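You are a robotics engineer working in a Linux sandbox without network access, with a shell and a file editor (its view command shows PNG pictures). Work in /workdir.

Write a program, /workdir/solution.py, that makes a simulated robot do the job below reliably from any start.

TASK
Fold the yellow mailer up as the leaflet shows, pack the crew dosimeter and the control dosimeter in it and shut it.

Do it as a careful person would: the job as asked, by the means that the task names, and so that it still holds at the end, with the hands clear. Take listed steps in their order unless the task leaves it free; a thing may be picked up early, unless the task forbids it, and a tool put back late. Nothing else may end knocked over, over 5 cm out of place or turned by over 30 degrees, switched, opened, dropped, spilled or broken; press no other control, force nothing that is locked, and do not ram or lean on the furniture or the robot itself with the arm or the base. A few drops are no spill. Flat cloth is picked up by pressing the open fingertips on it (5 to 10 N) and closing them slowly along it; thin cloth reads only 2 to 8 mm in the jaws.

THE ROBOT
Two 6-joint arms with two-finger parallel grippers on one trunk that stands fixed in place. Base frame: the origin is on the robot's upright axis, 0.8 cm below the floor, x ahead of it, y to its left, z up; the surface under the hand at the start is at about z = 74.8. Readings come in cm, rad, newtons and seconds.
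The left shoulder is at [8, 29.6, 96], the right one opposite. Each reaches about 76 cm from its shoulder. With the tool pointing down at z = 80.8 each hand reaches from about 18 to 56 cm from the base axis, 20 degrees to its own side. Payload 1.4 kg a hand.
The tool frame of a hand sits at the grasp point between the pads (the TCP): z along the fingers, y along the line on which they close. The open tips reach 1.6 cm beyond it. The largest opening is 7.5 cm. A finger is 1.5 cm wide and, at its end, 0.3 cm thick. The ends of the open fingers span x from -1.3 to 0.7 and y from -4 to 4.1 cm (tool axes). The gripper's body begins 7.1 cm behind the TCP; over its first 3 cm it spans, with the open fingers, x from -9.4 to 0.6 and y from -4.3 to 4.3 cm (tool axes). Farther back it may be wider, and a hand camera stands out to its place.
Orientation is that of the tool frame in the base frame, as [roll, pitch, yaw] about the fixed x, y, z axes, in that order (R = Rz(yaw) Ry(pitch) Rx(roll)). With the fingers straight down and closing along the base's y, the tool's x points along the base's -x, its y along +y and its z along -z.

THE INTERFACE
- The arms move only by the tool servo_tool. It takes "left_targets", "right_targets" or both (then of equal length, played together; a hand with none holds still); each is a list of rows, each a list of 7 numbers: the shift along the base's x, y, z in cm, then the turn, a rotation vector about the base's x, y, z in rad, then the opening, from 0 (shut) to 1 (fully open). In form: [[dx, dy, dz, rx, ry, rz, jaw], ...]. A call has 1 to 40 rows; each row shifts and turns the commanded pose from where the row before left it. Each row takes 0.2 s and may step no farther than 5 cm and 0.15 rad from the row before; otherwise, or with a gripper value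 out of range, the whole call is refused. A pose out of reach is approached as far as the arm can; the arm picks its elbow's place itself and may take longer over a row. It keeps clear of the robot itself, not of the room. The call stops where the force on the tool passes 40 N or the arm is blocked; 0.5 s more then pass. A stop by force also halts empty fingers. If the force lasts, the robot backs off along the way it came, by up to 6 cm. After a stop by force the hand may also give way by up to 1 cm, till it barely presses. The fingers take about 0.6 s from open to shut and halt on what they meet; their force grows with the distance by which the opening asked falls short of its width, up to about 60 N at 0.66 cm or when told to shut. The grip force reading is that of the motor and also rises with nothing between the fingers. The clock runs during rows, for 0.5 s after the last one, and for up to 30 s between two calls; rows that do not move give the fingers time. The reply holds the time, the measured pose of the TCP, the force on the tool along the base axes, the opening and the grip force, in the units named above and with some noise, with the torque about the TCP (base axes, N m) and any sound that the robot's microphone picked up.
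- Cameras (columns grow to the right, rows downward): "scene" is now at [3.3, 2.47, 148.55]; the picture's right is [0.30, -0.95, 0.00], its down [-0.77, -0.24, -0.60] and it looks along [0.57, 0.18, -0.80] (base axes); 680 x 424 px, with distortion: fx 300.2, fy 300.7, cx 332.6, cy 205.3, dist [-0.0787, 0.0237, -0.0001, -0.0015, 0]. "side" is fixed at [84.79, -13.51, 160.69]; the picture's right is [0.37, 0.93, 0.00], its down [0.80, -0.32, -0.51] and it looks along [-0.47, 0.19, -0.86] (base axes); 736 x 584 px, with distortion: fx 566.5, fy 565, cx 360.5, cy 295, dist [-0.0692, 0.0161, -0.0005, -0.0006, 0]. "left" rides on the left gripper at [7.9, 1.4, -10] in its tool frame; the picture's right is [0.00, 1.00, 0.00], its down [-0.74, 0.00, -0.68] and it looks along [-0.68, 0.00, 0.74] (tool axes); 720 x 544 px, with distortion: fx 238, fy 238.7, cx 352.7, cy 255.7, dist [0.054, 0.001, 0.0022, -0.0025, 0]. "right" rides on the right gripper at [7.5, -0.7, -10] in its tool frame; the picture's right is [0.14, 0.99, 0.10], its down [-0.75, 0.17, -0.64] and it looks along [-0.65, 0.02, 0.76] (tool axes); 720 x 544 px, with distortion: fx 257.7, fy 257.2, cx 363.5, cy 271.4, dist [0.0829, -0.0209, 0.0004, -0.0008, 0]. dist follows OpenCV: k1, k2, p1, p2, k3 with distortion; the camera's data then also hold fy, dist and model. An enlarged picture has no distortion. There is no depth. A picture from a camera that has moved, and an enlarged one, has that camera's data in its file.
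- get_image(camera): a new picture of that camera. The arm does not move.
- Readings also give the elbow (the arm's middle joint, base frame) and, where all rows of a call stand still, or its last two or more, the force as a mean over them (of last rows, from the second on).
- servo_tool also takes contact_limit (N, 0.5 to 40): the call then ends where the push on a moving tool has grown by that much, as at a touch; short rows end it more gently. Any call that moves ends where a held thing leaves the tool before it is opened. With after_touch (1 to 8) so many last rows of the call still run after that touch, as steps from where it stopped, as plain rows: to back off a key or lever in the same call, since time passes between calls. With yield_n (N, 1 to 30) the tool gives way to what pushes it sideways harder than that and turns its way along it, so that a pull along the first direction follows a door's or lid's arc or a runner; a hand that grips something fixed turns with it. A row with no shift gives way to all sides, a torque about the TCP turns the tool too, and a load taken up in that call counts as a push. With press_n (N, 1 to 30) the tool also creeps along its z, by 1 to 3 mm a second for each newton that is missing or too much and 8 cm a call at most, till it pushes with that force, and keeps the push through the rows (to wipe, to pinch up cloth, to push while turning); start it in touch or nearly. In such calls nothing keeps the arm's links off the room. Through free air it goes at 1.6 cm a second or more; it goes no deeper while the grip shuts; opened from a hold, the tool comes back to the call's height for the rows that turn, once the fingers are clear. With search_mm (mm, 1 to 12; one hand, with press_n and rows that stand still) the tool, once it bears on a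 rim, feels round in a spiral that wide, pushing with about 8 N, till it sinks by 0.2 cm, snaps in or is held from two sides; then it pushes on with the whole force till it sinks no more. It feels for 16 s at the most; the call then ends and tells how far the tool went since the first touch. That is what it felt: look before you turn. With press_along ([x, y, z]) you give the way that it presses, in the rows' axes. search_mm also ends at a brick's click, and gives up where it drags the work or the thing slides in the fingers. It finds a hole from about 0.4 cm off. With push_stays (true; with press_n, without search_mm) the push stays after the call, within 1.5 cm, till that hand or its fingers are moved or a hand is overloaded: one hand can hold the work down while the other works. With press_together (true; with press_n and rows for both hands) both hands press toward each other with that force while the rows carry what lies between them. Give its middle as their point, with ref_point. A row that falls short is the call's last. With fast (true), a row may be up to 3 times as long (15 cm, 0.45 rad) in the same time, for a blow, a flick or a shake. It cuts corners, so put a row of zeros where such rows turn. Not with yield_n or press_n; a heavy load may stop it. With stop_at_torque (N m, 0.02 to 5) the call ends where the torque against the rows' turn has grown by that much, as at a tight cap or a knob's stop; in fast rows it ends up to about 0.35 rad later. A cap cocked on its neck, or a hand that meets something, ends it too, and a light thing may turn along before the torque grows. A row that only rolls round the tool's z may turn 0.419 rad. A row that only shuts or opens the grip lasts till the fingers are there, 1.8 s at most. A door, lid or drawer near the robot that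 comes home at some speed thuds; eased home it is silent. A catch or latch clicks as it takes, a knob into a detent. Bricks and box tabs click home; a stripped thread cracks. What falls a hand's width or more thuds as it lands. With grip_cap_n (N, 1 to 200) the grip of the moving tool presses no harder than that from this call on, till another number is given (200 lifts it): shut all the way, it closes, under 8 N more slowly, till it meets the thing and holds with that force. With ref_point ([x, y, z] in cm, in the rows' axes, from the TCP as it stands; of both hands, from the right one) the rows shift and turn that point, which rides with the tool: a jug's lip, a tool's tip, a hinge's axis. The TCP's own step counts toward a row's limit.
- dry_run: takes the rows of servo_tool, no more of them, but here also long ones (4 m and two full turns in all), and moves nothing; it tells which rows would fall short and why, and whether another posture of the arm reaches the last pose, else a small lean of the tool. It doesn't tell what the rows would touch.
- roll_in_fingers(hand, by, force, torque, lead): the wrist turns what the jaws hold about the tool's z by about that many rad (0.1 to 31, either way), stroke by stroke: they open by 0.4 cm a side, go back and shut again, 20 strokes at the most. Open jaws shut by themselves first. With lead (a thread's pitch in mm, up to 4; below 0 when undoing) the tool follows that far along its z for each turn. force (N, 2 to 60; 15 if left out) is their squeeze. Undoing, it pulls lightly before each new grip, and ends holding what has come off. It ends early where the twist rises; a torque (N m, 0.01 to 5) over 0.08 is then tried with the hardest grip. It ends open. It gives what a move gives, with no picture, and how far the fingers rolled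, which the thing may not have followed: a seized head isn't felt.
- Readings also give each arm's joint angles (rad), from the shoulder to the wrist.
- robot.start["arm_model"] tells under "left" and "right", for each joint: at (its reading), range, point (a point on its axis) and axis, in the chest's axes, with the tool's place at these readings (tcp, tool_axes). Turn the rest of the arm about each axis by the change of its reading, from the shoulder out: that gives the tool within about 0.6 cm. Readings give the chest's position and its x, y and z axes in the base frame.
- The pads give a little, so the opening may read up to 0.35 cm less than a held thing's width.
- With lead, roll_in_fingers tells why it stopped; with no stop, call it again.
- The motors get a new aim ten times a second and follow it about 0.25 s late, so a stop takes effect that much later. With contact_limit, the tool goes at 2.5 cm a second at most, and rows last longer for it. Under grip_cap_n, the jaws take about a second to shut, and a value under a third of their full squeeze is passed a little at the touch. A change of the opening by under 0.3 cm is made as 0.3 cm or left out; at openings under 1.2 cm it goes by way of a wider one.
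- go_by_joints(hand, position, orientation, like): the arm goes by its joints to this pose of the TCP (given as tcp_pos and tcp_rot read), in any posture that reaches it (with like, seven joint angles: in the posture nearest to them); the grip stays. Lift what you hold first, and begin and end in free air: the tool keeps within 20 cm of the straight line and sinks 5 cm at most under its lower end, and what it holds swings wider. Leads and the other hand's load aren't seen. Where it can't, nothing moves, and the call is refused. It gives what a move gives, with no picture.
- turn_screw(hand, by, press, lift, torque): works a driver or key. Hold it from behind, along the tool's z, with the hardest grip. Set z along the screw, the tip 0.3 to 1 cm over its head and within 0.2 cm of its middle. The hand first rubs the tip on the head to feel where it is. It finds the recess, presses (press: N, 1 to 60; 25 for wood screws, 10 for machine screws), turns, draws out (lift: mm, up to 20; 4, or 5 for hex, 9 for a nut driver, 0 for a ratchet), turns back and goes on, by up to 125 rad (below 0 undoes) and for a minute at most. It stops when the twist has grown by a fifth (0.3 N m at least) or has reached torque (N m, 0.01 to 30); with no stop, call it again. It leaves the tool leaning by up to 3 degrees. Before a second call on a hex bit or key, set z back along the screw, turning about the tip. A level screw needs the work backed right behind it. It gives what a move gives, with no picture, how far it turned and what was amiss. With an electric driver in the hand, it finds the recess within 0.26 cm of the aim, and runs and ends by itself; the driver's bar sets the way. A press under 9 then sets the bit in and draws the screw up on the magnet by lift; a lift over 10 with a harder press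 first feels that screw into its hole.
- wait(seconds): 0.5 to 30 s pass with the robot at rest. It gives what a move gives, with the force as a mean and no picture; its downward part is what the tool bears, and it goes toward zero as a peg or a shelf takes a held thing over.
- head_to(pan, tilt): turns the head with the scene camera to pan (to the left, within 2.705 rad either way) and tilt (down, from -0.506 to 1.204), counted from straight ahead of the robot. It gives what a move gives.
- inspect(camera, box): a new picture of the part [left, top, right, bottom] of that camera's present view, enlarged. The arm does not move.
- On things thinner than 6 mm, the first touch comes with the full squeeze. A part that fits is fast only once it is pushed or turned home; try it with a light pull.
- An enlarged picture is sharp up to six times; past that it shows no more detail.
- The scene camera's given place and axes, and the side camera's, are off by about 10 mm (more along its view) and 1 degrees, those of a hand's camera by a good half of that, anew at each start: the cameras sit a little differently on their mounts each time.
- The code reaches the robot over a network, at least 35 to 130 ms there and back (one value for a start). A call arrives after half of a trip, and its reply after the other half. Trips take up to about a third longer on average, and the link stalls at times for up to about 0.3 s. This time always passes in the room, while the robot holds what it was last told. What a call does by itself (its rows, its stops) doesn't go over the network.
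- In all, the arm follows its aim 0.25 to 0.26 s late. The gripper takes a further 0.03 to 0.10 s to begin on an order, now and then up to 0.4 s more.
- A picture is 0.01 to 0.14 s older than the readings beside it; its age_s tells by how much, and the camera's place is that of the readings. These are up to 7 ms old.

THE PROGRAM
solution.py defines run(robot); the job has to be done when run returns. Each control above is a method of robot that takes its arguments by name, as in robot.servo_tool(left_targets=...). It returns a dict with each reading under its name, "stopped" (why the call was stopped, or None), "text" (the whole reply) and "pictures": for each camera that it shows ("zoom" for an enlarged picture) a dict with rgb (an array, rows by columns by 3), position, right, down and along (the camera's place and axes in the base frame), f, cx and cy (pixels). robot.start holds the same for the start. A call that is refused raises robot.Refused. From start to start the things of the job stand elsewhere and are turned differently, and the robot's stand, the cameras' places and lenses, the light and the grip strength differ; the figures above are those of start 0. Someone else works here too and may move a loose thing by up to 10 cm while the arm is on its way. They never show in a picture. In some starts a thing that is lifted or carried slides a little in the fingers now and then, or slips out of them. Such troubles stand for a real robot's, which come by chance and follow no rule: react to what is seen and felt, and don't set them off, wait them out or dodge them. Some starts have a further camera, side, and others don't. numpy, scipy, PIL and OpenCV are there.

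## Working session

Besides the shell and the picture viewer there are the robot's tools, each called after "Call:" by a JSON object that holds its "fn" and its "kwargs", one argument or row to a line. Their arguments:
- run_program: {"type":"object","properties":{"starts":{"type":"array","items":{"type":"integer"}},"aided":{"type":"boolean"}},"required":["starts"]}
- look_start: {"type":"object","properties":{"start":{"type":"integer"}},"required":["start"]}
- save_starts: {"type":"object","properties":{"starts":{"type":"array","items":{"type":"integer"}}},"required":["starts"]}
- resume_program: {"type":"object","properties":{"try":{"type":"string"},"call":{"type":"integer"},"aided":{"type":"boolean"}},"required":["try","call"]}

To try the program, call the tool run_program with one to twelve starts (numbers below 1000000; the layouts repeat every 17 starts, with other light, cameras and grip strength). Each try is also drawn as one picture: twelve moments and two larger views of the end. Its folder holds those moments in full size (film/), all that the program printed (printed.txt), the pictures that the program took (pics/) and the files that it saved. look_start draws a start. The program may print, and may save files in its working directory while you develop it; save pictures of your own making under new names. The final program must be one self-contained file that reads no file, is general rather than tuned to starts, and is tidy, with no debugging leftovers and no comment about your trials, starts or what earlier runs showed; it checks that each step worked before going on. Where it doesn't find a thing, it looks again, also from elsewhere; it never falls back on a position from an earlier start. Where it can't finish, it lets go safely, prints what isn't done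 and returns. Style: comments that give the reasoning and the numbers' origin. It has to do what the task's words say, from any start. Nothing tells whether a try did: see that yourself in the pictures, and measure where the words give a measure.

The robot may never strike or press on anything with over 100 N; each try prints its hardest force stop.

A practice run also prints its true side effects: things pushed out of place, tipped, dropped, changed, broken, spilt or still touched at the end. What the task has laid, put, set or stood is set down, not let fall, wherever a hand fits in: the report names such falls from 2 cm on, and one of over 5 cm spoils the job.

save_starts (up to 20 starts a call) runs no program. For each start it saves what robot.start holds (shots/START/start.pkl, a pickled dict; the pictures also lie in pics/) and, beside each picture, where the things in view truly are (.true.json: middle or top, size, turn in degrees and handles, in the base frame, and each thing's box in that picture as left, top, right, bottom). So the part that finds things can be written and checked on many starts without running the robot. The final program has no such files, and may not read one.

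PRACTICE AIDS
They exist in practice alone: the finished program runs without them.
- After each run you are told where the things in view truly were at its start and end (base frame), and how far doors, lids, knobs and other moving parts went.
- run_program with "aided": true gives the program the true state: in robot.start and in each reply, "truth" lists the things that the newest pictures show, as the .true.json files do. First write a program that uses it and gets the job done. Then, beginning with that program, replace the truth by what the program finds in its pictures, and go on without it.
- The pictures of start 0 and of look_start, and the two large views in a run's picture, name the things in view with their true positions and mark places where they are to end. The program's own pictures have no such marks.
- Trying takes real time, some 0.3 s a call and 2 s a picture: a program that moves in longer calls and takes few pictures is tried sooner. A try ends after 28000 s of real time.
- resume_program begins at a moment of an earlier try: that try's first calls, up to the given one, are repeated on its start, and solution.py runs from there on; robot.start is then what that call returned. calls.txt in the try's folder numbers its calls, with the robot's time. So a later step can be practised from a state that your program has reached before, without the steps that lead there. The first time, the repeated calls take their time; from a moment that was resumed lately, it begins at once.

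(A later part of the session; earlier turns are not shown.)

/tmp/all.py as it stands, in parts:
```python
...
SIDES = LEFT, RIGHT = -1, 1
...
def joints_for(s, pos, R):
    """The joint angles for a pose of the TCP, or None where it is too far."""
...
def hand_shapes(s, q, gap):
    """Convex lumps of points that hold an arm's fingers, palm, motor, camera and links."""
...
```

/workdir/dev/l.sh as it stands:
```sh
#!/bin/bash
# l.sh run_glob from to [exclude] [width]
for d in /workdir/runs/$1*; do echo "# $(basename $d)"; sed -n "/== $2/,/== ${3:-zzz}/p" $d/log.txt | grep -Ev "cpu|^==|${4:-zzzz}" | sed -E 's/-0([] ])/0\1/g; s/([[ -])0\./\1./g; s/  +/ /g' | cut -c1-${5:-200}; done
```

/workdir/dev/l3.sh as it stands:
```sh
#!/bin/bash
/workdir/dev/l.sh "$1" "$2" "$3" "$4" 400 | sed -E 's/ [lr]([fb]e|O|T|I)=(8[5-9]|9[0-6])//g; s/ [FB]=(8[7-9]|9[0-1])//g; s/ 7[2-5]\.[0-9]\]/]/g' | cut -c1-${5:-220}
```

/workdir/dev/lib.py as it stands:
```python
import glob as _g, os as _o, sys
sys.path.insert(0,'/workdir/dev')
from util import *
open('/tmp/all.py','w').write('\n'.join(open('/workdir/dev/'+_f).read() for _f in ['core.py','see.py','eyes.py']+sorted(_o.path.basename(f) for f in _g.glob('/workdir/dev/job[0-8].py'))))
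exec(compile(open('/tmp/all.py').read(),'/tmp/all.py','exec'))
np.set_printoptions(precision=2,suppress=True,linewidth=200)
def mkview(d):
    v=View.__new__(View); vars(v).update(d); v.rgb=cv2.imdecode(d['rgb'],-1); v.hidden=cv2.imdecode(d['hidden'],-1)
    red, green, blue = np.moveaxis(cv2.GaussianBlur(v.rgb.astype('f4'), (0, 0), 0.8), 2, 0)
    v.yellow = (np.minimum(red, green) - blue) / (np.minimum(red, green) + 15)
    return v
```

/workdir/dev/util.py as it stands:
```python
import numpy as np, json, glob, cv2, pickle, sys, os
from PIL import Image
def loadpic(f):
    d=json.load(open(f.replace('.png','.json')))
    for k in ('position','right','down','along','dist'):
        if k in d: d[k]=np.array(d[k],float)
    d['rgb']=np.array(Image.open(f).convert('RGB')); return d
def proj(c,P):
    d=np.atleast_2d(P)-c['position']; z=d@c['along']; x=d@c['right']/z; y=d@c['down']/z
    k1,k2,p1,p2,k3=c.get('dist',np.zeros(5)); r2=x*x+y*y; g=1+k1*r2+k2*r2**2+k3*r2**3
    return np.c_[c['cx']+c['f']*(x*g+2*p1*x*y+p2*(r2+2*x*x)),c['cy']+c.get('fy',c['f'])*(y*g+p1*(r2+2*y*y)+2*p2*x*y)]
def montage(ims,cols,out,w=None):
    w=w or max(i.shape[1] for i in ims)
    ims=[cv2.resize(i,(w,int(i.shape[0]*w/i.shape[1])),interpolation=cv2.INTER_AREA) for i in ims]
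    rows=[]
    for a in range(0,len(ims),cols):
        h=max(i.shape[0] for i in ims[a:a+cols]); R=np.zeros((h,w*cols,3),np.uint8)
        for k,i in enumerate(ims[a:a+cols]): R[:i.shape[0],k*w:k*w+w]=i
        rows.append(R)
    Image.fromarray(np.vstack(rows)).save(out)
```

View /tmp/a.png

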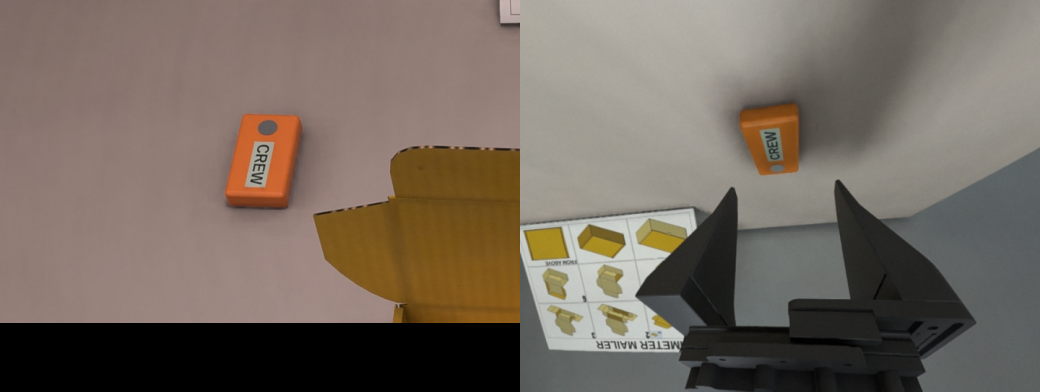

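```bash
cd /workdir/dev && ./l3.sh 075_start47 packcrew fold_wing "LOOK" 110 | head -24; ./l3.sh 075_start51 fold_wing1 fold_wing-1 "withdraw" 130 | head -9; for d in ../runs/07[35]*; do grep -h "fold_wing:11" $d/log.txt | sed -E 's/^[0-9]+ fold_wing:11//; s/F\[.*lid=/ /; s/ [lr]([fb]e|O|T|I)=[0-9]+//g; s/tuck=[-0-9]+//' | tr '\n' ';'; done
```

```text
# 075_start47
497 withdraw:6 l e[-.0 .4 -.3] F[-2 -1 0] :: [39.5 -.8] -93/0
501 carry:20 r e[.3 .2 .4] F[-1 1 0] g7.5 :: [39.5 -.8] -93/0
503 carry:24 r e[.6 .0 .3] F[-1 0 2] g7.5 :: [39.5 -.8] -93/0
507 carry:25 r e[.5 .2 -.1] F[-4 1 0] g4.43 :: [39.5 -.8] -93/0
511 carry:29 r e[.6 -.1 -.2] F[1 0 -1] g4.43 :: [39.5 -.8] -93/0 tuck=3
514 carry:32 r e[.2 -.0 -.3] F[-2 -3 0] g4.43 :: [39.5 -.8] -93/0
517 set_down:1 r e[.2 .2 .5] F[-1 -1 2] g4.43 :: [39.5 -.8] -93/0
518 set_down:3 r e[.3 .2 .1] F[-1 -1 0] g5.32 :: [39.5 -.8] -93/0
519 set_down:4 r e[.2 .1 -.6] F[0 0 0] g5.32 :: [39.5 -.8] -93/0
522 carry:35 r e[.5 .3 .1] F[-1 1 -1] g1.43 :: [39.5 -.8] -93/0 tuck=3
526 carry:39 r e[.6 .1 .2] F[1 0 0] :: [39.5 -.8] -93/0 tuck=3
530 carry:20 l e[-.3 .3 .0] F[-1 1 0] g7.5 :: [41.3 -.8] -107/0 tuck=3
532 carry:24 l e[-.2 .1 .0] F[0 0 1] g7.5 :: [41.7 -.7] -109/0 tuck=3
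537 carry:25 l e[-.2 .3 -.4] F[-3 1 1] g4.45 :: [41.8 -.7] -109/0 tuck=3
541 carry:29 l e[-.4 .3 -.5] F[0 0 -1] g4.45 :: [41.8 -.7] -109/0
544 carry:32 l e[-.3 .2 -.4] F[0 1 -1] g4.45 :: [41.8 -.7] -109/0
546 set_down:1 l e[-.3 .3 .2] F[-2 1 2] g4.45 :: [41.9 -.8] -110/0
548 set_down:3 l e[.1 .1 .1] F[0 0 1] g5.34 :: [41.9 -.9] -109/0
549 set_down:4 l e[-.2 .2 -.7] F[0 1 -1] g5.34 :: [41.9 -.9] -109/0
553 carry:35 l e[-.2 .4 -.4] F[-2 1 0] :: [42.1 .5] -114/0 tuck=3
556 carry:39 l e[-.1 .1 -.5] F[-1 -1 0] :: [42.1 .5] -114/0
# 075_start51
 LOOK take_lid:3 [371 380] [38.7 .2] -88/0 lid=2 tuck=3 TRUE [39.6 .7] -88/0
540 take_lid:10 l e[.1 .3 .1] F[-1 0 1] g4.99 :: [39.6 .7] -88/0 tuck=4
542 pinch:1 l e[.2 .3 -.4] F[0 0 0] g0.11 :: [39.9 .7] -86/0 lid=8 tuck=2
 LOOK take_lid:13 [314 322] [38.9 .2] -87/0 lid=11 TRUE [39.9 .7] -86/0 lid=8 tuck=2
547 fold_wing:10 r e[.2 .3 -.2] F[4 -1 0] :: [39.9 .7] -86/0 lid=8 tuck=2
551 fold_wing:11 r e[1.3 -2.1 -.1] F[0 -6 3] :: [39.9 1.0] -86/0 lid=8 tuck=2 rW=86
567 fold_wing:13 r e[.2 .2 -.0] F[-3 1 -1] :: [39.3 .6] -88/0 lid=8 tuck=2 rW=50
 LOOK fold_wing:14 [310 318] [38.3 .0] -88/0 lid=11 rW=51 TRUE [39.3 .6] -88/0 lid=8 tuck=2 rW=50
 r e[-0.4 0.0 -0.4]  9 rW=157; l e[-0.4 -0.1 -0.4]  9 lW=160 rW=93; r e[-0.6 0.0 -0.2]  9  rW=162; l e[-0.7 0.0 -0.7]  9  lW=158 rW=97; r e[-0.8 0.2 -0.4]  10  rW=150; l e[-0.5 0.1 -0.7]  10 lW=151 rW=89; r e[0.0 0.1 -0.3]  9  rW=160; r e[1.3 -2.1 -0.1]  8  rW=86; r e[-0.4 -0.2 -0.6]  8  rW=152; l e[-0.6 0.6 -0.8]  8  lW=148 rW=90;
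```

```bash
cd /workdir/dev && python3 - <<'E'
from lib import *
for d in sorted(glob.glob('/workdir/runs/07[35]*')+glob.glob('/workdir/runs/068*')):
    H=pickle.load(open(d+'/hist.pkl','rb')); out=[]
    for i,h in enumerate(H):
        if h['tag']=='carry:24':
            s=[s for s in SIDES if h['aim'][s][3]>7][0]; p,R=h['pose'][s][1:3]
            P=np.vstack(hand_shapes(s,joints_for(s,p,R),7.5)[:5])
            m=[t for t in h['truth'] if t['name']=='yellow mailer']
            out.append(f"{s} {p[:2].round()} dir {np.degrees(np.arctan2(R[1,2],R[0,2])):.0f} near {abs(P[:,1]-m[0]['centre'][1]).min():.0f} x {P[:,0].min():.0f}")
    if out: print(d[-2:],' | '.join(out))
E
```

```text
36 -1 [56. 27.] dir 43 near 14 x 43 | 1 [ 42. -32.] dir 80 near 25 x 35
40 -1 [56. 25.] dir 3 near 19 x 40 | -1 [46. 21.] dir 7 near 15 x 30 | 1 [ 55. -34.] dir 44 near 26 x 42
41 -1 [55. 26.] dir -5 near 20 x 39 | 1 [ 41. -28.] dir -35 near 16 x 27
43 1 [ 57. -29.] dir -17 near 23 x 42 | -1 [56. 30.] dir 39 near 17 x 43
44 -1 [40. 29.] dir 21 near 20 x 24 | 1 [ 56. -25.] dir 58 near 18 x 46
45 -1 [60. 24.] dir -61 near 16 x 50 | 1 [ 40. -48.] dir 30 near 41 x 26
35 -1 [54. 30.] dir -19 near 16 x 38 | 1 [ 40. -45.] dir -92 near 35 x 34
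38 -1 [38. 40.] dir 6 near 31 x 22 | 1 [ 38. -28.] dir -15 near 22 x 23
46 1 [ 51. -40.] dir 23 near 31 x 36 | -1 [55. 27.] dir -45 near 20 x 43
47 1 [ 56. -37.] dir 56 near 29 x 46 | -1 [56. 21.] dir 63 near 7 x 47
51 -1 [39. 27.] dir 44 near 14 x 26 | 1 [ 55. -24.] dir 28 near 16 x 40
```

```bash
cd /workdir/dev && wc -l *.py && cat core.py
```

```text
    28 aid.py
    60 an_f.py
    30 an_g.py
    23 an_k.py
    89 base.py
    44 col.py
   210 core.py
     4 dos.py
     4 ed.py
    17 ev.py
   107 eyes.py
     9 geo.py
    98 harness.py
   452 job0.py
   137 job1.py
   197 job2.py
    36 job3.py
    45 kin.py
    11 lib.py
    11 lk.py
    11 m.py
    21 mk.py
    42 mock.py
    35 model.py
    45 p1.py
    53 p2.py
   290 see.py
    59 steps.py
    10 t_dos.py
    20 t_map.py
    20 util.py
    18 vl.py
    22 x_touch.py
  2258 total
"""Folds the yellow mailer, packs both dosimeters in it and shuts it.

Lengths are in cm, forces in N and angles in degrees, except the joints' (rad).
A hand, and the mailer's end that it works on, is named by a sign s: +1 right, -1 left.
"""
import re
from collections import namedtuple
from contextlib import suppress
from itertools import product

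import cv2
import numpy as np
from scipy.optimize import least_squares
from scipy.spatial.transform import Rotation

X, Y, Z = np.eye(3)
SIDES = LEFT, RIGHT = -1, 1
HAND = {LEFT: 'left', RIGHT: 'right'}


class Failed(Exception):
    """A step did not work."""


def require(condition, otherwise):
    if not condition:
        raise Failed(otherwise)


def unit(v):
    return np.asarray(v, float) / np.linalg.norm(v)


def sind(a):
    return np.sin(np.radians(a))


def cosd(a):
    return np.cos(np.radians(a))


def wrap(a):
    return (a + 180) % 360 - 180


def turn(rotvec):
    return cv2.Rodrigues(np.asarray(rotvec, float))[0]


def rotvec(R):
    return Rotation.from_matrix(R).as_rotvec()


def rot(axis, degrees):
    return turn(unit(axis) * np.radians(degrees))


# ---------------------------------------------------------------- the arms

# Links and joint ranges are those of robot.start['arm_model'].
UPPER, FORE, KINK, WRIST, ASIDE, TOOL = 26.4, 25.22, 0.240, 7.39, 4.4, 16.63
RANGE = np.array([[-2.583, 3.019], [-1.536, 2.059], [0.035, 3.054],
                  [-1.536, 1.536], [0.035, 3.107], [-2.059, 2.059]])
STIFFNESS = np.array([80, 80, 80, 10, 10, 10.])  # N m for each rad that a joint lags its command
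TIP = 1.6  # from the TCP to the fingertips
FULL_GRIP = 200  # the grip cap that means none

# Where the TCP is to be, how wide the jaws are, and with what force the fingertips push there.
Aim = namedtuple('Aim', 'pos rot gap push', defaults=(0., np.zeros(3)))


def moved(aim, shift):
    return aim._replace(pos=aim.pos + shift)


def between(a, b, share):
    return Aim(a.pos + share * (b.pos - a.pos), turn(share * rotvec(b.rot @ a.rot.T)) @ a.rot, a.gap + share * (b.gap - a.gap))


def shoulder(s):
    return np.array([6., -30. * s, 96.])


def joints_for(s, pos, R):
    """The joint angles for a pose of the TCP, or None where it is too far."""
    x, _, z = R.T
    wrist = pos - ASIDE * x - TOOL * z - shoulder(s)
    out = unit(wrist * [1, 1, 0])
    across = np.cross(Z, out)
    link = unit(z - across * (z @ across))
    r, h = (wrist - WRIST * link) @ out - 2, (wrist - WRIST * link)[2]
    span = np.hypot(r, h)
    if not 3 < span < UPPER + FORE:
        return None
    upper = np.arctan2(h, r) + np.arccos((UPPER ** 2 + span ** 2 - FORE ** 2) / (2 * UPPER * span))
    fore = np.arctan2(h - UPPER * np.sin(upper), r - UPPER * np.cos(upper))
    bend = (fore - np.arctan2(link[2], link @ out) - KINK + np.pi) % (2 * np.pi) - np.pi
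    x0 = np.cross(across, link)
    return np.array([s * np.arctan2(out[1], out[0]), np.pi / 2 - upper, upper - fore + KINK, bend,
                     np.pi / 2 - s * np.arcsin(z @ across), s * np.arctan2(np.cross(x0, x) @ z, x0 @ x)])


def arm_at(s, q):
    """The TCP's pose, the Jacobian and the joints' places for these joint angles."""
    out = np.array([np.cos(q[0]), s * np.sin(q[0]), 0])
    across = np.cross(Z, out)
    slopes = np.pi / 2 - np.cumsum([q[1], q[2] - KINK, q[3] + KINK])
    upper, fore, link = (np.cos(a) * out + np.sin(a) * Z for a in slopes)
    places = np.cumsum([shoulder(s), 2 * out, UPPER * upper, FORE * fore, WRIST * link, 0 * Z], axis=0)
    x0 = np.cross(across, link)
    z = np.sin(q[4]) * link + s * np.cos(q[4]) * across
    x = np.cos(q[5]) * x0 + s * np.sin(q[5]) * np.cross(z, x0)
    pos = places[-1] + ASIDE * x + TOOL * z
    axes = np.array([s * Z, across, across, across, s * x0, s * z])
    return pos, np.c_[x, np.cross(z, x), z], np.r_[np.cross(axes, pos - places).T, axes.T], places


def leeway(s, aim):
    """How far (rad) the joint nearest to its end is from it; below 0 out of reach."""
    q = joints_for(s, aim.pos, aim.rot)
    return -1 if q is None else min(np.minimum(q - RANGE[:, 0], RANGE[:, 1] - q).min(), q[2] - KINK)


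def reachable(s, aims):
    """The first of these aims that leaves room for the joints' offsets (up to 0.07 rad) and for a push, or else the best."""
    return max(aims, key=lambda aim: min(leeway(s, aim), 0.14))


def sag(q):
    """Elbow and wrist bend past their motors, by up to 0.9 and 0.7 degrees, as the weight beyond reaches out."""
    return np.radians([0, 0, 0.9 * np.sin(q[1] + q[2] - KINK), 0.7 * np.sin(q[1] + q[2] + q[3]), 0, 0])


class Rig:
    """The two arms, moved and read in true poses: the joints' offsets are taken out both ways."""

    def __init__(self, robot):
        self.robot, self.reply = robot, robot.start
        self.clicks = 0
        self.offsets = {s: np.zeros(6) for s in SIDES}
        self.sent = {s: self.reading(s) for s in SIDES}
        self.aim = {s: self.pose(s) for s in SIDES}

    def reading(self, s):
        R = Rotation.from_euler('xyz', self.reply[HAND[s] + '_tcp_rot']).as_matrix()
        gap = float(np.clip(self.reply[HAND[s] + '_finger_gap'], 0, 7.5))
        return Aim(np.array(self.reply[HAND[s] + '_tcp_pos'], float), R, gap)

    def joints(self, s):
        q = joints_for(s, *self.reading(s)[:2])
        if q is None:
            raise Failed(f'the {HAND[s]} arm is at the end of its reach')
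        return q + self.offsets[s] + sag(q)

    def pose(self, s):
        return Aim(*arm_at(s, self.joints(s))[:2], self.reading(s).gap)

    def tip(self, s):
        pose = self.pose(s)
        return pose.pos + TIP * pose.rot[:, 2]

    def lag(self, s):
        return self.aim[s].pos - self.pose(s).pos

    def force(self, s):
        return np.array(self.reply[HAND[s] + '_contact_force'], float)

    def command(self, s, aim):
        """The joints are springs, so a push is asked for by commanding each past its place by torque / stiffness."""
        q = joints_for(s, aim.pos, aim.rot)
        if q is None:
            raise Failed(f'a place is out of the {HAND[s]} hand\'s reach')
        torque = arm_at(s, q)[2].T @ np.r_[aim.push, np.cross(TIP * aim.rot[:, 2], aim.push)] / 100
        return Aim(*arm_at(s, q - self.offsets[s] - sag(q) + torque / STIFFNESS)[:2], aim.gap)

    def move(self, paths, speed=12, hold=0., **options):
        """Takes each hand through its aims, the hands in step, at speed cm/s; then stays for hold seconds."""
        paths = {s: [path] if isinstance(path, Aim) else path for s, path in paths.items()}
        stages = [{s: path[min(i, len(path) - 1)] for s, path in paths.items()} for i in range(max(map(len, paths.values())))]
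        track, stage_of = [{s: self.sent[s] for s in paths}], []
        for i, stage in enumerate(stages):
            legs = {s: (track[-1][s], self.command(s, aim)) for s, aim in stage.items()}
            n = 1 + int(max(max(np.linalg.norm(b.pos - a.pos) / (0.2 * speed), np.linalg.norm(rotvec(b.rot @ a.rot.T)) / 0.13,
                                abs(b.gap - a.gap) / 2.3) for a, b in legs.values()))
            shares = [*np.arange(1, n + 1) / n] + [1] * round(hold / 0.2) * (stage is stages[-1])
            track += [{s: between(a, b, t) for s, (a, b) in legs.items()} for t in shares]
            stage_of += [i] * len(shares)
        for first in range(0, len(stage_of), 40):
            part = track[first:first + 41]
            rows = {HAND[s] + '_targets': [[*(b[s].pos - a[s].pos), *rotvec(b[s].rot @ a[s].rot.T), np.clip(b[s].gap / 7.5, 0, 1)]
                                           for a, b in zip(part, part[1:])] for s in paths}
            self.reply = self.robot.servo_tool(**{k: np.array(v).tolist() for k, v in rows.items()}, **options)
            self.sent.update(part[-1])
            self.clicks += self.reply['text'].count('click')
            stopped = self.reply['stopped']
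            if stopped or 'out of reach' in self.reply['text']:
                # The robot then counts further rows from where the hands really are.
                halted = SIDES if stopped else paths
                self.sent.update({s: self.reading(s)._replace(gap=self.sent[s].gap) for s in halted})
                if stopped and 'left the tool' in stopped:  # card that gives way counts as lost, too: the caller judges
                    row = first + int((re.findall(r'row (\d+)', self.reply['text']) or [1])[0]) - 1
                    rest = [{**self.aim, **stage} for stage in stages[stage_of[min(row, len(stage_of) - 1)]:]]
                    return self.move({s: [stage[s] for stage in rest] for s in SIDES}, speed, hold, **options)
                self.aim.update({s: self.pose(s)._replace(gap=self.sent[s].gap) for s in halted})
                raise Failed(f'a move fell short ({stopped or "out of reach"})')
        self.aim.update(stages[-1])

    def wait(self, seconds):
        self.reply = self.robot.wait(seconds=seconds)
```

```bash
cd /workdir/dev && cat job0.py
```

```text
# ---------------------------------------------------------------- the job

TABLE = 74.5  # a first guess at the table's height, from the robot's description
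CARD = 0.06  # the jaws read 0.1 or more on the card, and 0 when squeezed shut on nothing
SET = 12  # seconds for which a bend is held: the crease then keeps about 0.6 of it, so square takes 150 degrees
# How much the entries of the mailer's state may change between two looks, and what is added once its walls stand.
PLACE = dict(x=1.5, y=1.5, yaw=5)
STANDING = dict(PLACE, front=3, back=6, lid=8, tuck=8)


class Frame:
    """Places (u, v, z) from a point on the table: u toward the side s, v away from the robot, z up."""

    def __init__(self, x, y, z, yaw=-90):
        self.origin, self.axes = np.array([x, y, z], float), rot(Z, yaw)

    def point(self, s, place):
        return self.origin + self.axes @ (np.array([s, 1, 1]) * place)

    def place(self, s, point):
        return (point - self.origin) @ self.axes * [s, 1, 1]

    def swung(self, pivot, degrees):
        """This frame with its z tipped toward the robot, about a crease that runs along u through the pivot."""
        frame = Frame(*self.origin)
        frame.axes = self.axes @ rot(X, degrees)
        frame.origin += (self.axes - frame.axes) @ pivot
        return frame

    def at(self, s, place, lean=0, pitch=0, spin=0, gap=0, finger=0, push=(0, 0, 0)):
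        """The aim that has hand s's fingertips at a place; with finger +1 the inner one, with -1 the outer one.

        At no angles the fingers point down and close along u, the camera on the robot's side. lean tips the hand's
        body outward and pitch toward the robot; spin turns it about the fingers, at -90 with the camera outward.
        The steps choose these angles to keep the fingers' 10 cm wide roots and the camera clear of standing card,
        of the other hand and of the robot's beam, within the wrist's range.
        """
        R = self.axes @ rot(Y, s * lean) @ rot(X, pitch) @ np.c_[-Y, -X, -Z] @ rot(Z, s * spin)
        pos = self.point(s, place) - TIP * R[:, 2] - s * finger * gap / 2 * R[:, 1]
        return Aim(pos, R, gap, self.point(s, push) - self.origin)


def outward(angle):
    """The way along a flap that is raised by that angle about a crease along v."""
    return np.array([cosd(angle), 0, sind(angle)])


def forward(angle):
    """The way along a flap that is tipped by that angle from upright toward the robot."""
    return np.array([0, -sind(angle), cosd(angle)])


def polar(u, v, r, angle, behind=0):
    """The place r out on a flap that is hinged at u and raised by that angle, or so far behind its outer face."""
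    return (u, v, 0.1) + r * outward(angle) + behind * np.array([sind(angle), 0, max(-cosd(angle), 0)])


class Job:
    """The steps of the job. Each ends by checking its result, and can be begun again where it has failed."""

    def __init__(self, robot):
        self.robot, self.rig = robot, Rig(robot)
        self.eyes = Eyes(self.rig)
        self.box = dict(L=17.2, W=11.9, H=5.2, z=TABLE)  # a mailer of middling size, till this one is measured
        self.views = []  # the pictures of the last look
        self.table = self.hue = None  # the free table on the map; the card's green / red
        self.lane = self.lid_side = None  # where the flat blank is to lie, and at which hand its lid points there
        self.home = None  # where the mailer is to stand after that
        self.holder = None  # the hand that holds the mailer, and by which part
        self.halves = None  # the half of the box for each dosimeter

    @property
    def sizes(self):
        return self.box['L'], self.box['W'], self.box['H']

    def frame(self, turned=0):
        return Frame(self.box['x'], self.box['y'], self.box['z'] - 0.1, self.box['yaw'] + turned)

    def parked(self, s):
        """Out of the head camera's view of the table."""
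        return Frame(24, 0, 0).at(s, (48, 0, 94))

    def aside(self, s):
        """Out of the head camera's view of the mailer."""
        return Frame(32, 0, self.box['z']).at(s, (36, 0, 14), 15)

    def eased(self, s):
        """The aim at which a hand that pushes stays where it is and pushes no more."""
        return self.rig.aim[s]._replace(pos=self.rig.pose(s).pos, push=0 * Z)

    def lifted(self, s, by):
        return [self.eased(s), moved(self.eased(s), by * Z)]

    def bear(self, aims, force):
        """Lowers the hands from these aims till each presses with most of that force; gives the shift each needed."""
        shifts = dict.fromkeys(aims, 0 * Z)
        for _ in range(5):
            pressing = {s: moved(aim, shifts[s])._replace(push=-force * Z) for s, aim in aims.items()}
            self.rig.move(pressing, speed=4, hold=0.4)
            light = [s for s in aims if self.rig.force(s)[2] < 0.7 * force]
            if not light:
                return shifts
            shifts.update({s: shifts[s] - 0.3 * Z for s in light})
        raise Failed('a fingertip finds nothing to press on')

    def pin(self, s, frame, u, force, lean, over):
        """Holds the flat card down with a fingertip, hard enough for the friction to beat the other hand's push."""
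        self.rig.move({s: [frame.at(s, (u, 0, z), lean) for z in (over, 1.3)]})
        self.bear({s: frame.at(s, (u, 0, 0.4), lean)}, force)

    def pinch(self, s, path, force, part):
        self.rig.move({s: path}, speed=8, hold=1, grip_cap_n=force)
        require(self.holds(s), f'the {part} is not in the jaws')

    def holds(self, s):
        return CARD < self.rig.reading(s).gap < 1

    def withdraw(self, s):
        """Opens a hand and draws it back along its fingers, though not toward the other arm."""
        free = self.eased(s)._replace(gap=max(4, self.rig.reading(s).gap))
        way = 0.12 * Z - free.rot[:, 2]
        way[1] *= s * way[1] < 0
        back = reachable(s, [moved(free, by * way) for by in (8, 6, 4, 0)])
        self.rig.move({s: [self.eased(s), free, back, self.aside(s)]}, hold=0.2)

    def let_go(self):
        if self.holder:
            self.withdraw(self.holder[0])
        self.holder = None

    def stand_back(self):
        """Takes both hands off the work, the one that holds it last."""
        for s in sorted(SIDES, key=lambda s: s in (self.holder or ())):
            for _ in range(3):
                with suppress(Failed, self.robot.Refused):
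                    self.withdraw(s)
                    break
        self.holder = None

    def look(self, doubts, expected=None, scan=None, hand=None):
        """Measures the entries of the mailer's state that doubts names, starting from what is expected of them.

        scan gives, for flaps that may stand quite otherwise, the angles to try. A hand's camera may help.
        """
        state, scan = {**self.box, **(expected or {})}, scan or {}
        for wide in False, True:
            if wide:  # it is not where it should be
                state = find_mailer(self.eyes.scene(), state, doubts, state['yaw'] + np.arange(-60, 61, 6))
            points = np.vstack([*corners(state).values(), *corners({**state, **dict.fromkeys(scan, 0)}).values()])
            middle = (points.min(0) + points.max(0)) / 2
            self.views = [self.eyes.scene(middle, np.linalg.norm(points - middle, axis=1).max() + 4)]
            self.views += [self.eyes.hand(hand)] if hand else []
            for name, angles in scan.items():
                state[name] = max(angles, key=lambda a: sum(view.overlap({**state, name: a}) for view in self.views)
                                  - abs(a - state[name]))
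            found = fit(self.views, state, doubts, (24, 16, 10, 6, 3))[0]
            hits, seen = self.views[0].support(found, 2.5)
            if hits > max(25, 0.55 * seen):
                self.box = found
                return found
        raise Failed('the mailer does not look as it should')

    # ------------------------------------------------------------ getting ready

    def survey(self):
        """Finds the blank and the table, and uses the blank's outline to calibrate the arms and the cameras."""
        rig, eyes, doubts = self.rig, self.eyes, dict(PLACE, L=1.5, W=1, H=0.5)

        def lies_there():
            view = eyes.scene(middle, 30)
            view.pos, view.axes = view.shifted(shift)
            hits, seen = view.support(box)
            return hits > max(150, 0.7 * seen)

        rig.move({s: self.parked(s) for s in SIDES}, speed=22)
        for pan in 0, 0.05, 0.3, -0.3:
            self.robot.head_to(pan=pan, tilt=1.05)
            rig.wait(0.5)
            whole = eyes.scene()
            whole.doubt = (0.01, 0.01)
            box = find_mailer(whole, self.box, doubts, range(-180, 180, 6))
            middle = corners(box)['back'].mean(0)
            zoom = eyes.scene(middle, 30)
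            box, (shift,) = fit([zoom], box, doubts, (10, 6, 3, 2))
            if lies_there():
                sightings = [self.sight(s, box) for s in SIDES]
                if lies_there() and min(map(len, sightings)) >= 4:
                    break
        else:
            raise Failed('the flat mailer is not made out')
        self.box = eyes.calibrate(box, (zoom, relative(box, *zoom.shifted(shift))), sum(sightings, []))
        whole = eyes.scene()
        self.table = find_table(whole, self.box) & (abs(PLAN[..., 1] - middle[1]) < 56)
        card = from_above(whole, whole.rgb, box['z'])[drawn(corners(self.box).values()) > 0]
        red, green, _ = np.median(card, axis=0) + 8
        self.hue = green / red

    def sight(self, s, box):
        """Pictures of the blank from a hand's camera, in postures like those that the work will use."""
        over, sightings = Frame(np.clip(box['x'], 36, 40), -s * np.clip(-s * box['y'], 0, 8), TABLE), []
        for place, angles in (((6, -2, 14), (0, 0, 0)), ((14, -4, 12), (45, 0, 0)), ((12, 0, 8), (36, 0, -90)),
                              ((4, 3, 14), (25, -12, -90)), ((4, 0, 10), (25, 35, -90)), ((-4, -4, 8), (0, 0, -45)),
                              ((5, 0, 7), (-20, 10, 0)), ((8, 0, 6), (0, 30, 0)), ((8, 0, 8), (48, 28, 30))):
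            self.rig.move({s: over.at(s, place, *angles)}, speed=20, hold=0.4)
            view = self.eyes.hand(s)
            resection = self.eyes.resect(view, box)
            if resection:
                sightings.append((view, resection))
        self.rig.move({s: self.parked(s)}, speed=22, hold=0.4)
        return sightings

    def free(self, *ys):
        """From which x to which the table is free at all of these y: from its front edge to the leaflet."""
        lines = self.table[:, [cell((0, y))[1] for y in ys]]
        return CELL * lines.argmax(0).max(), PLAN[-1, 0, 0] - CELL * lines[::-1].argmax(0).max()

    def dosimeter(self, name):
        """Finds a dosimeter on the table; if need be with the arms elsewhere, since they may hide it."""
        def find(view):
            return find_dosimeter(view, name, self.table, self.box['z'], self.hue)

        for stance in None, self.parked, self.aside:
            if stance:
                self.rig.move({s: stance(s) for s in SIDES}, speed=20, hold=0.4)
            brick = find(self.eyes.scene())
            brick = brick and find(self.eyes.scene(brick.foot, 13))
            for s in SIDES if stance else ():
                brick = brick or find(self.eyes.hand(s))
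            if brick:
                return brick
        raise Failed(f'the {name} dosimeter is not seen')

    def shove(self, brick, goal):
        """Slides a dosimeter over the table with a fingertip on its top, leaning the hand as far as the reach needs."""
        s = 1 if brick.foot[1] + goal[1] < 0 else -1
        way = np.array([*goal, brick.foot[2]]) - brick.foot

        def at(share, z, push=0 * Z):
            foot = brick.foot + share * way
            back = shoulder(s) - foot
            frame = Frame(*foot, np.degrees(np.arctan2(s * back[1], s * back[0])))
            lean = np.interp(np.hypot(*back[:2]), (17, 35, 70), (-24, 10, 58))  # close by, away from the robot's body
            return frame.at(s, (0, 0, THICK + z), lean)._replace(push=push)

        self.rig.move({s: [at(0, 7), at(0, 1.2)]}, speed=18)
        z = 0.2 + self.bear({s: at(0, 0.2)}, 5)[s][2]
        self.rig.move({s: [at(t, z, 2 * unit(way) - 5 * Z) for t in np.linspace(0.1, 1, 6)]}, speed=7)
        self.rig.move({s: self.lifted(s, 6) + [self.parked(s)]}, speed=18, hold=0.2)

    def underway(self, gone, turned):
        """The flat blank's state at these shares of its way and of its turn into the lane, about its back crease."""
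        box = self.box
        yaws = [box['yaw'] + t * wrap(self.lane[2] - box['yaw']) for t in (0, 1, turned)]
        first, last, now = (rot(Z, yaw)[:2, 1] * box['W'] / 2 for yaw in yaws)
        x, y = (1 - gone) * (first + [box['x'], box['y']]) + gone * (last + self.lane[:2]) - now
        return {**box, 'x': x, 'y': y, 'yaw': yaws[2]}

    def make_room(self):
        """Chooses where to work, and slides the dosimeters out of the way of card and hands."""
        box = self.look(PLACE)

        def cost(place):
            # Both hands reach best 39 ahead. The floor has to lie on the table, and the hands need 11 behind it.
            x, y = place
            return (max(0, self.free(y - 8, y + 8)[0] + box['W'] / 2 + 1 - x) + 0.3 * abs(x - 39) + 0.15 * abs(y)
                    + max(0, x + box['W'] / 2 + 11 - self.free(y - 22, y + 22)[1]))

        self.home = min(product(range(37, 47), range(-6, 7)), key=cost)
        lanes = {s: (max(35, self.free(10 * s, -30 * s)[0] + 5), 4 * s, 90 + 90 * s) for s in SIDES}
        s = min(SIDES, key=lambda s: abs(wrap(lanes[s][2] - box['yaw'])) + 15 * lanes[s][0])
        self.lane, self.lid_side = lanes[s], s
        rings = [ring for t in np.linspace(0, 1, 12) for ring in corners(self.underway(t, t)).values()]
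        # Where the palms come down near the table: at the blank's ends, and later at both side flaps.
        for x, left, right in (self.lane[0], 26 * s, -39 * s), (self.home[0], self.home[1] + 32, self.home[1] - 32):
            rings.append([(x - 5, left), (x + 10, left), (x + 10, right), (x - 5, right)])
        rings.append([self.home + 21 * np.array([cosd(a), sind(a)]) for a in range(0, 360, 15)])
        clear = depth_in(drawn(rings) == 0) - 5.5  # half of a dosimeter's diagonal
        reach = np.hypot(PLAN[..., 0] - 6, abs(PLAN[..., 1]) - 30)
        spots = PLAN[(clear > 2) & (depth_in(self.table) > 7) & (reach > 26) & (reach < 62)]
        for name in 'crew', 'control':
            for tries_left in range(4, -1, -1):
                brick = self.dosimeter(name)
                if clear[cell(brick.foot)] > 0:
                    break
                require(tries_left and len(spots), f'the {name} dosimeter is in the way')
                self.shove(brick, spots[np.linalg.norm(spots - brick.foot[:2], axis=1).argmin()])
            spots = spots[np.linalg.norm(spots - brick.foot[:2], axis=1) > 11]

    def slide(self):
        """Drags the blank into its lane with a fingertip of each hand, turning it by at most 60 degrees a stroke."""
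        rig, (L, W, H) = self.rig, self.sizes
        spots = np.array([(x, y, 0) for x in range(-18, 19, 2) for y in range(-10, 26, 2)
                          if (abs(x) < L / 2 - 2.5 and 2.5 - W / 2 - H < y < 1.5 * W + H - 1)
                          or (abs(y) < W / 2 - 2 and abs(x) < L / 2 + H)])

        def at(s, i, z, force=0):
            # The card's friction on the table is 0.4 of the push.
            push = force * (0.4 * unit(tips[s][i] - tips[s][i - 1]) - Z)
            return Frame(*tips[s][i]).at(s, z * Z, 10, 10)._replace(push=push)

        box = self.look(PLACE)
        for _ in range(7):
            miss = abs(wrap(self.lane[2] - box['yaw']))
            if miss < 6 and np.hypot(box['x'] - self.lane[0], box['y'] - self.lane[1]) < 1.7:
                return
            states = [self.underway(t, t / np.ceil(miss / 60 + 0.01)) for t in np.linspace(0, 1, 7)]
            paths = np.array([spots @ rot(Z, state['yaw']).T + [state[k] for k in 'xyz'] for state in states])
            # The best pair of spots stays on the table and within reach, with room between the hands.
            on_table = paths[..., 0] - max(33, self.free(-15, 15)[0] + 2)
            left, right = (np.minimum(on_table, 47 - np.linalg.norm((paths - shoulder(s))[..., :2], axis=2)).min(0)
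                           for s in SIDES)
            apart = (paths[:, :, None, 1] - paths[:, None, :, 1]).min(0)
            score = np.minimum(np.minimum.outer(left, right), 0.7 * (apart - 14))
            tips = {s: paths[:, i] for s, i in zip(SIDES, np.unravel_index(score.argmax(), score.shape))}
            rig.move({s: [at(s, 0, 7), at(s, 0, 1.2)] for s in SIDES}, speed=20)
            shifts = self.bear({s: at(s, 0, 0.2) for s in SIDES}, 5)
            rig.move({s: [moved(at(s, i, 0.2, 5), shifts[s]) for i in range(1, 7)] for s in SIDES}, speed=7)
            rig.move({s: self.lifted(s, 5) + [self.aside(s)] for s in SIDES}, speed=18, hold=0.2)
            box = self.look(PLACE, states[-1])
        raise Failed('the blank does not slide into place')

    # ------------------------------------------------------------ front and back wall
    # The blank lies with its lid toward hand s. Flat card gives no grip, and a fresh crease is too stiff to start
    # by a short flap's edge. So the long lid end is started first, and then levers the front wall off the table.

    def look_at_walls(self):
        return self.look(dict(PLACE, front=8, back=8, lid=5, tuck=5), dict(tilt=0, front=0, back=0),
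                         scan=dict(back=range(0, 91, 15), front=(0, 30, 60)))

    def start_lid(self):
        """Pins the back wall and pushes a fingertip up along the tuck flap's edge, till that stays off the table."""
        rig, (_, W, H), s = self.rig, self.sizes, self.lid_side

        def edge(a):
            return polar(W / 2 + H, 0, W - 0.2, a) + (H - 0.55) * outward(1.4 * a) - 0.1 * Z

        def at(shift, push=0 * Z, a=0):
            # The finger stays square to the card, within the angle of friction, so that the edge does not slip off.
            return frame.at(s, edge(a) + shift, lean - 1.05 * a, push=push)

        self.pin(-s, self.frame(90 * s), -W / 2 - 1.5, 12, 25, over=4)
        for lean in -5, -9, -2, -12, -7:
            frame = self.frame(90 * s)
            rig.move({s: [at(1.2 * X + 4 * Z), at(1.2 * X + 1.2 * Z)]}, speed=15)
            rig.move({s: [at(1.2 * X, -3 * Z), at(-0.8 * X, (-3, 0, -3)), at(-0.8 * X, (-5, 0, -2.5))]}, speed=4)
            touch = frame.place(s, rig.tip(s)) - edge(0)
            rig.move({s: [at(touch, 1.5 * Z - (4 if a else 5) * outward(a), a) for a in range(0, 25, 3)]}, speed=8)
            rig.move({s: [at(touch + X + Z, a=24), self.aside(s)]}, hold=0.2)
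            box = self.look(dict(PLACE, lid=5, tuck=5))
            if corners(box)['tuck'][:, 2].max() > box['z'] + 0.9:
                return rig.move({-s: self.lifted(-s, 2)})
        raise Failed('the edge of the tuck flap does not come up')

    def raise_back(self):
        """Takes the tuck flap and pulls the back wall up by it, while the other hand pins the floor."""
        rig, (_, W, H), s = self.rig, self.sizes, self.lid_side
        frame = self.frame(90 * s)

        def at(beyond, a, lean, gap=0, push=0 * Z):
            return frame.at(s, polar(W / 2, 0, 2 * H + W - 0.75 + beyond, a), lean, gap=gap, finger=-1, push=push)

        def pull(a, force=0):
            return reachable(s, [at(-3.2, a, np.clip(88 - a, low, 58), 0, force * outward(a)) for low in (12, 18, 24)])

        self.pin(-s, frame, 0.5, 14, 35, over=2)
        u, _, z = frame.place(s, corners(self.box)['tuck'].mean(0))
        under = max(0, np.degrees(np.arctan2(z, u - W / 2)) - 7)
        rig.move({s: [at(3, under + 8, 55, 3), at(2, under + 2.5, 55, 3)]})
        if not under:
            # A finger that is pushed tip first over the table jams. So it feels for the table and goes in just above.
            rig.move({s: at(1.2, 0, 55, 3, -2 * Z)}, speed=4, hold=0.2)
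            skim = (frame.place(s, rig.tip(s))[2] - 1.5 * sind(55) + 0.3) * Z
            rig.move({s: [moved(at(beyond, 0, 55, 3), skim) for beyond in (1.8, -1.6)]}, speed=5)
        steps = [(-2, max(under, 7), 58, 3), (-2.4, max(under + 3, 15), 60, 3), (-3.2, max(under + 6, 24), 60, 2)]
        rig.move({s: [at(*step) for step in steps]}, speed=8)
        self.pinch(s, pull(steps[-1][1] + 1), 30, 'tuck flap')
        rig.move({s: [pull(a, 3) for a in range(35, 96, 10) if a > under]}, hold=2)
        # The crease keeps some 40 degrees, so lowering the lid again tips the floor up like a seesaw.
        rig.move({s: [pull(a) for a in (90, 80, 70, 60)]})
        rig.move({-s: self.lifted(-s, 2) + [frame.at(-s, (W / 2 + H + 4, 3, 4), 45), self.aside(-s)]})
        rig.move({s: [pull(a) for a in (50, 40, 30, 20, 11)]}, speed=10, hold=0.4)
        box = self.look(dict(PLACE, tilt=10, back=10, lid=8, tuck=10), dict(tilt=28, front=0, back=38, lid=0, tuck=20))
        require(box['tilt'] > 15, 'the front wall does not come off the table')

    def grip_wall(self, angle, tilt=0, out=2.3, gap=0):
        """The jaws on the front wall from beyond its edge, with the wall and the floor at these angles to the table."""
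        s, W = -self.lid_side, self.box['W']
        place = polar(-W / 2, 3, W, tilt) + out * outward(angle)
        return self.frame(-90 * s).at(s, place, min(90 - angle, 57), gap=gap, push=-2 * Z * (tilt == 0))

    def take_wall(self):
        s, tilt = -self.lid_side, self.box['tilt']
        angle = tilt + self.box['front']
        self.rig.move({s: [self.grip_wall(angle, tilt, out, 5) for out in (self.box['H'] + 4, 2.3)]})
        self.pinch(s, self.grip_wall(angle, tilt), 30, 'front wall')
        self.holder = s, 'wall'

    def fold_walls(self):
        """Takes the front wall and folds both walls well past upright, as they will spring back."""
        rig, (_, W, H), s = self.rig, self.sizes, self.lid_side
        front = self.grip_wall

        def back(a, lean, force=2, r=H + 1.5):
            return self.frame(90 * s).at(s, polar(W / 2, 3, r, a, 0.3), lean, push=force * outward(a + 90))

        if self.look_at_walls()['front'] < 25:
            if self.box['back'] < 10:
                self.start_lid()
            self.raise_back()
            self.take_wall()
            free, tilt = rig.aim[s]._replace(gap=2), self.box['tilt']
            rig.move({s: [free, moved(free, self.frame(90 * s).axes @ (7 * s, 0, 2.8))]}, speed=8)
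            rig.move({-s: [front(tilt + 12, 0.7 * tilt), front(52, 0.4 * tilt), front(65, 3)]}, speed=8)
        else:
            self.take_wall()
        rig.move({-s: [front(a) for a in range(80, 123, 7) if leeway(-s, front(a)) > 0.1]}, speed=8)
        rig.move({-s: front(98)}, speed=8)
        require(self.holds(-s), 'the front wall has slipped from the jaws')
        under_lid = [back(18, 62, 0, 2 * H + W - 4.5), back(32, 62, 0, H + 6.5), back(55, 62, 0, H + 3)]
        rig.move({s: under_lid + [back(75, 60, 1.5)]}, speed=8)
        bowing = [front(a) for a in (90, 72, 60, 50, 40)]  # out of the lid's way
        rig.move({s: [back(90, 55), back(110, 45), back(130, 38)], -s: bowing}, speed=7)
        rig.move({s: [back(145, 32), back(158, 30, 3)]}, speed=6)
        rig.wait(SET)
        easing = [back(a, lean, 0) for a, lean in ((155, 32), (140, 36), (120, 42), (100, 50), (80, 50))]
        rig.move({s: easing + [back(35, 45, 0, 12), self.aside(s)]}, speed=10)
        rig.move({-s: [front(a) for a in (55, 75, 90)]}, speed=8, hold=0.2)
        box = self.look(dict(STANDING, front=5, back=8), dict(tilt=0, front=88, back=85, lid=8, tuck=3),
                        scan=dict(back=(40, 62, 85)))
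        require(box['back'] > 70, 'the back wall does not stay up')

    def turn_round(self):
        """Turns the mailer by its front wall till that faces the robot, or as far as the wrist goes."""
        if not self.holder:
            self.look(dict(STANDING, front=15), dict(front=58))
            self.take_wall()
        rig, s, box = self.rig, -self.lid_side, self.box
        grip, origin, whole = self.eased(s), self.frame().origin, wrap(-90 - box['yaw'])

        def at(t, angle):
            R = rot(Z, t * angle)
            return Aim(origin + R @ (grip.pos - origin) + [*t * (self.home - origin[:2]), 0.5], R @ grip.rot)

        angle = max((a for a in np.linspace(0, whole, 51) if not a or leeway(s, at(1, a)) > 0.12), key=abs)
        rig.move({s: [at(t, angle) for t in np.linspace(0, 1, 7)]}, speed=10)
        free = rig.aim[s]._replace(gap=5)
        rig.move({s: [free, moved(free, 6 * Z), self.aside(s)]}, hold=0.2)
        self.holder = None
        expected = dict(x=self.home[0], y=self.home[1], yaw=box['yaw'] + angle, front=58)
        box = self.look(dict(STANDING, front=10, back=3), expected)
        require(abs(wrap(box['yaw'] + 90)) < 35, 'the mailer has not turned with the hand')
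```

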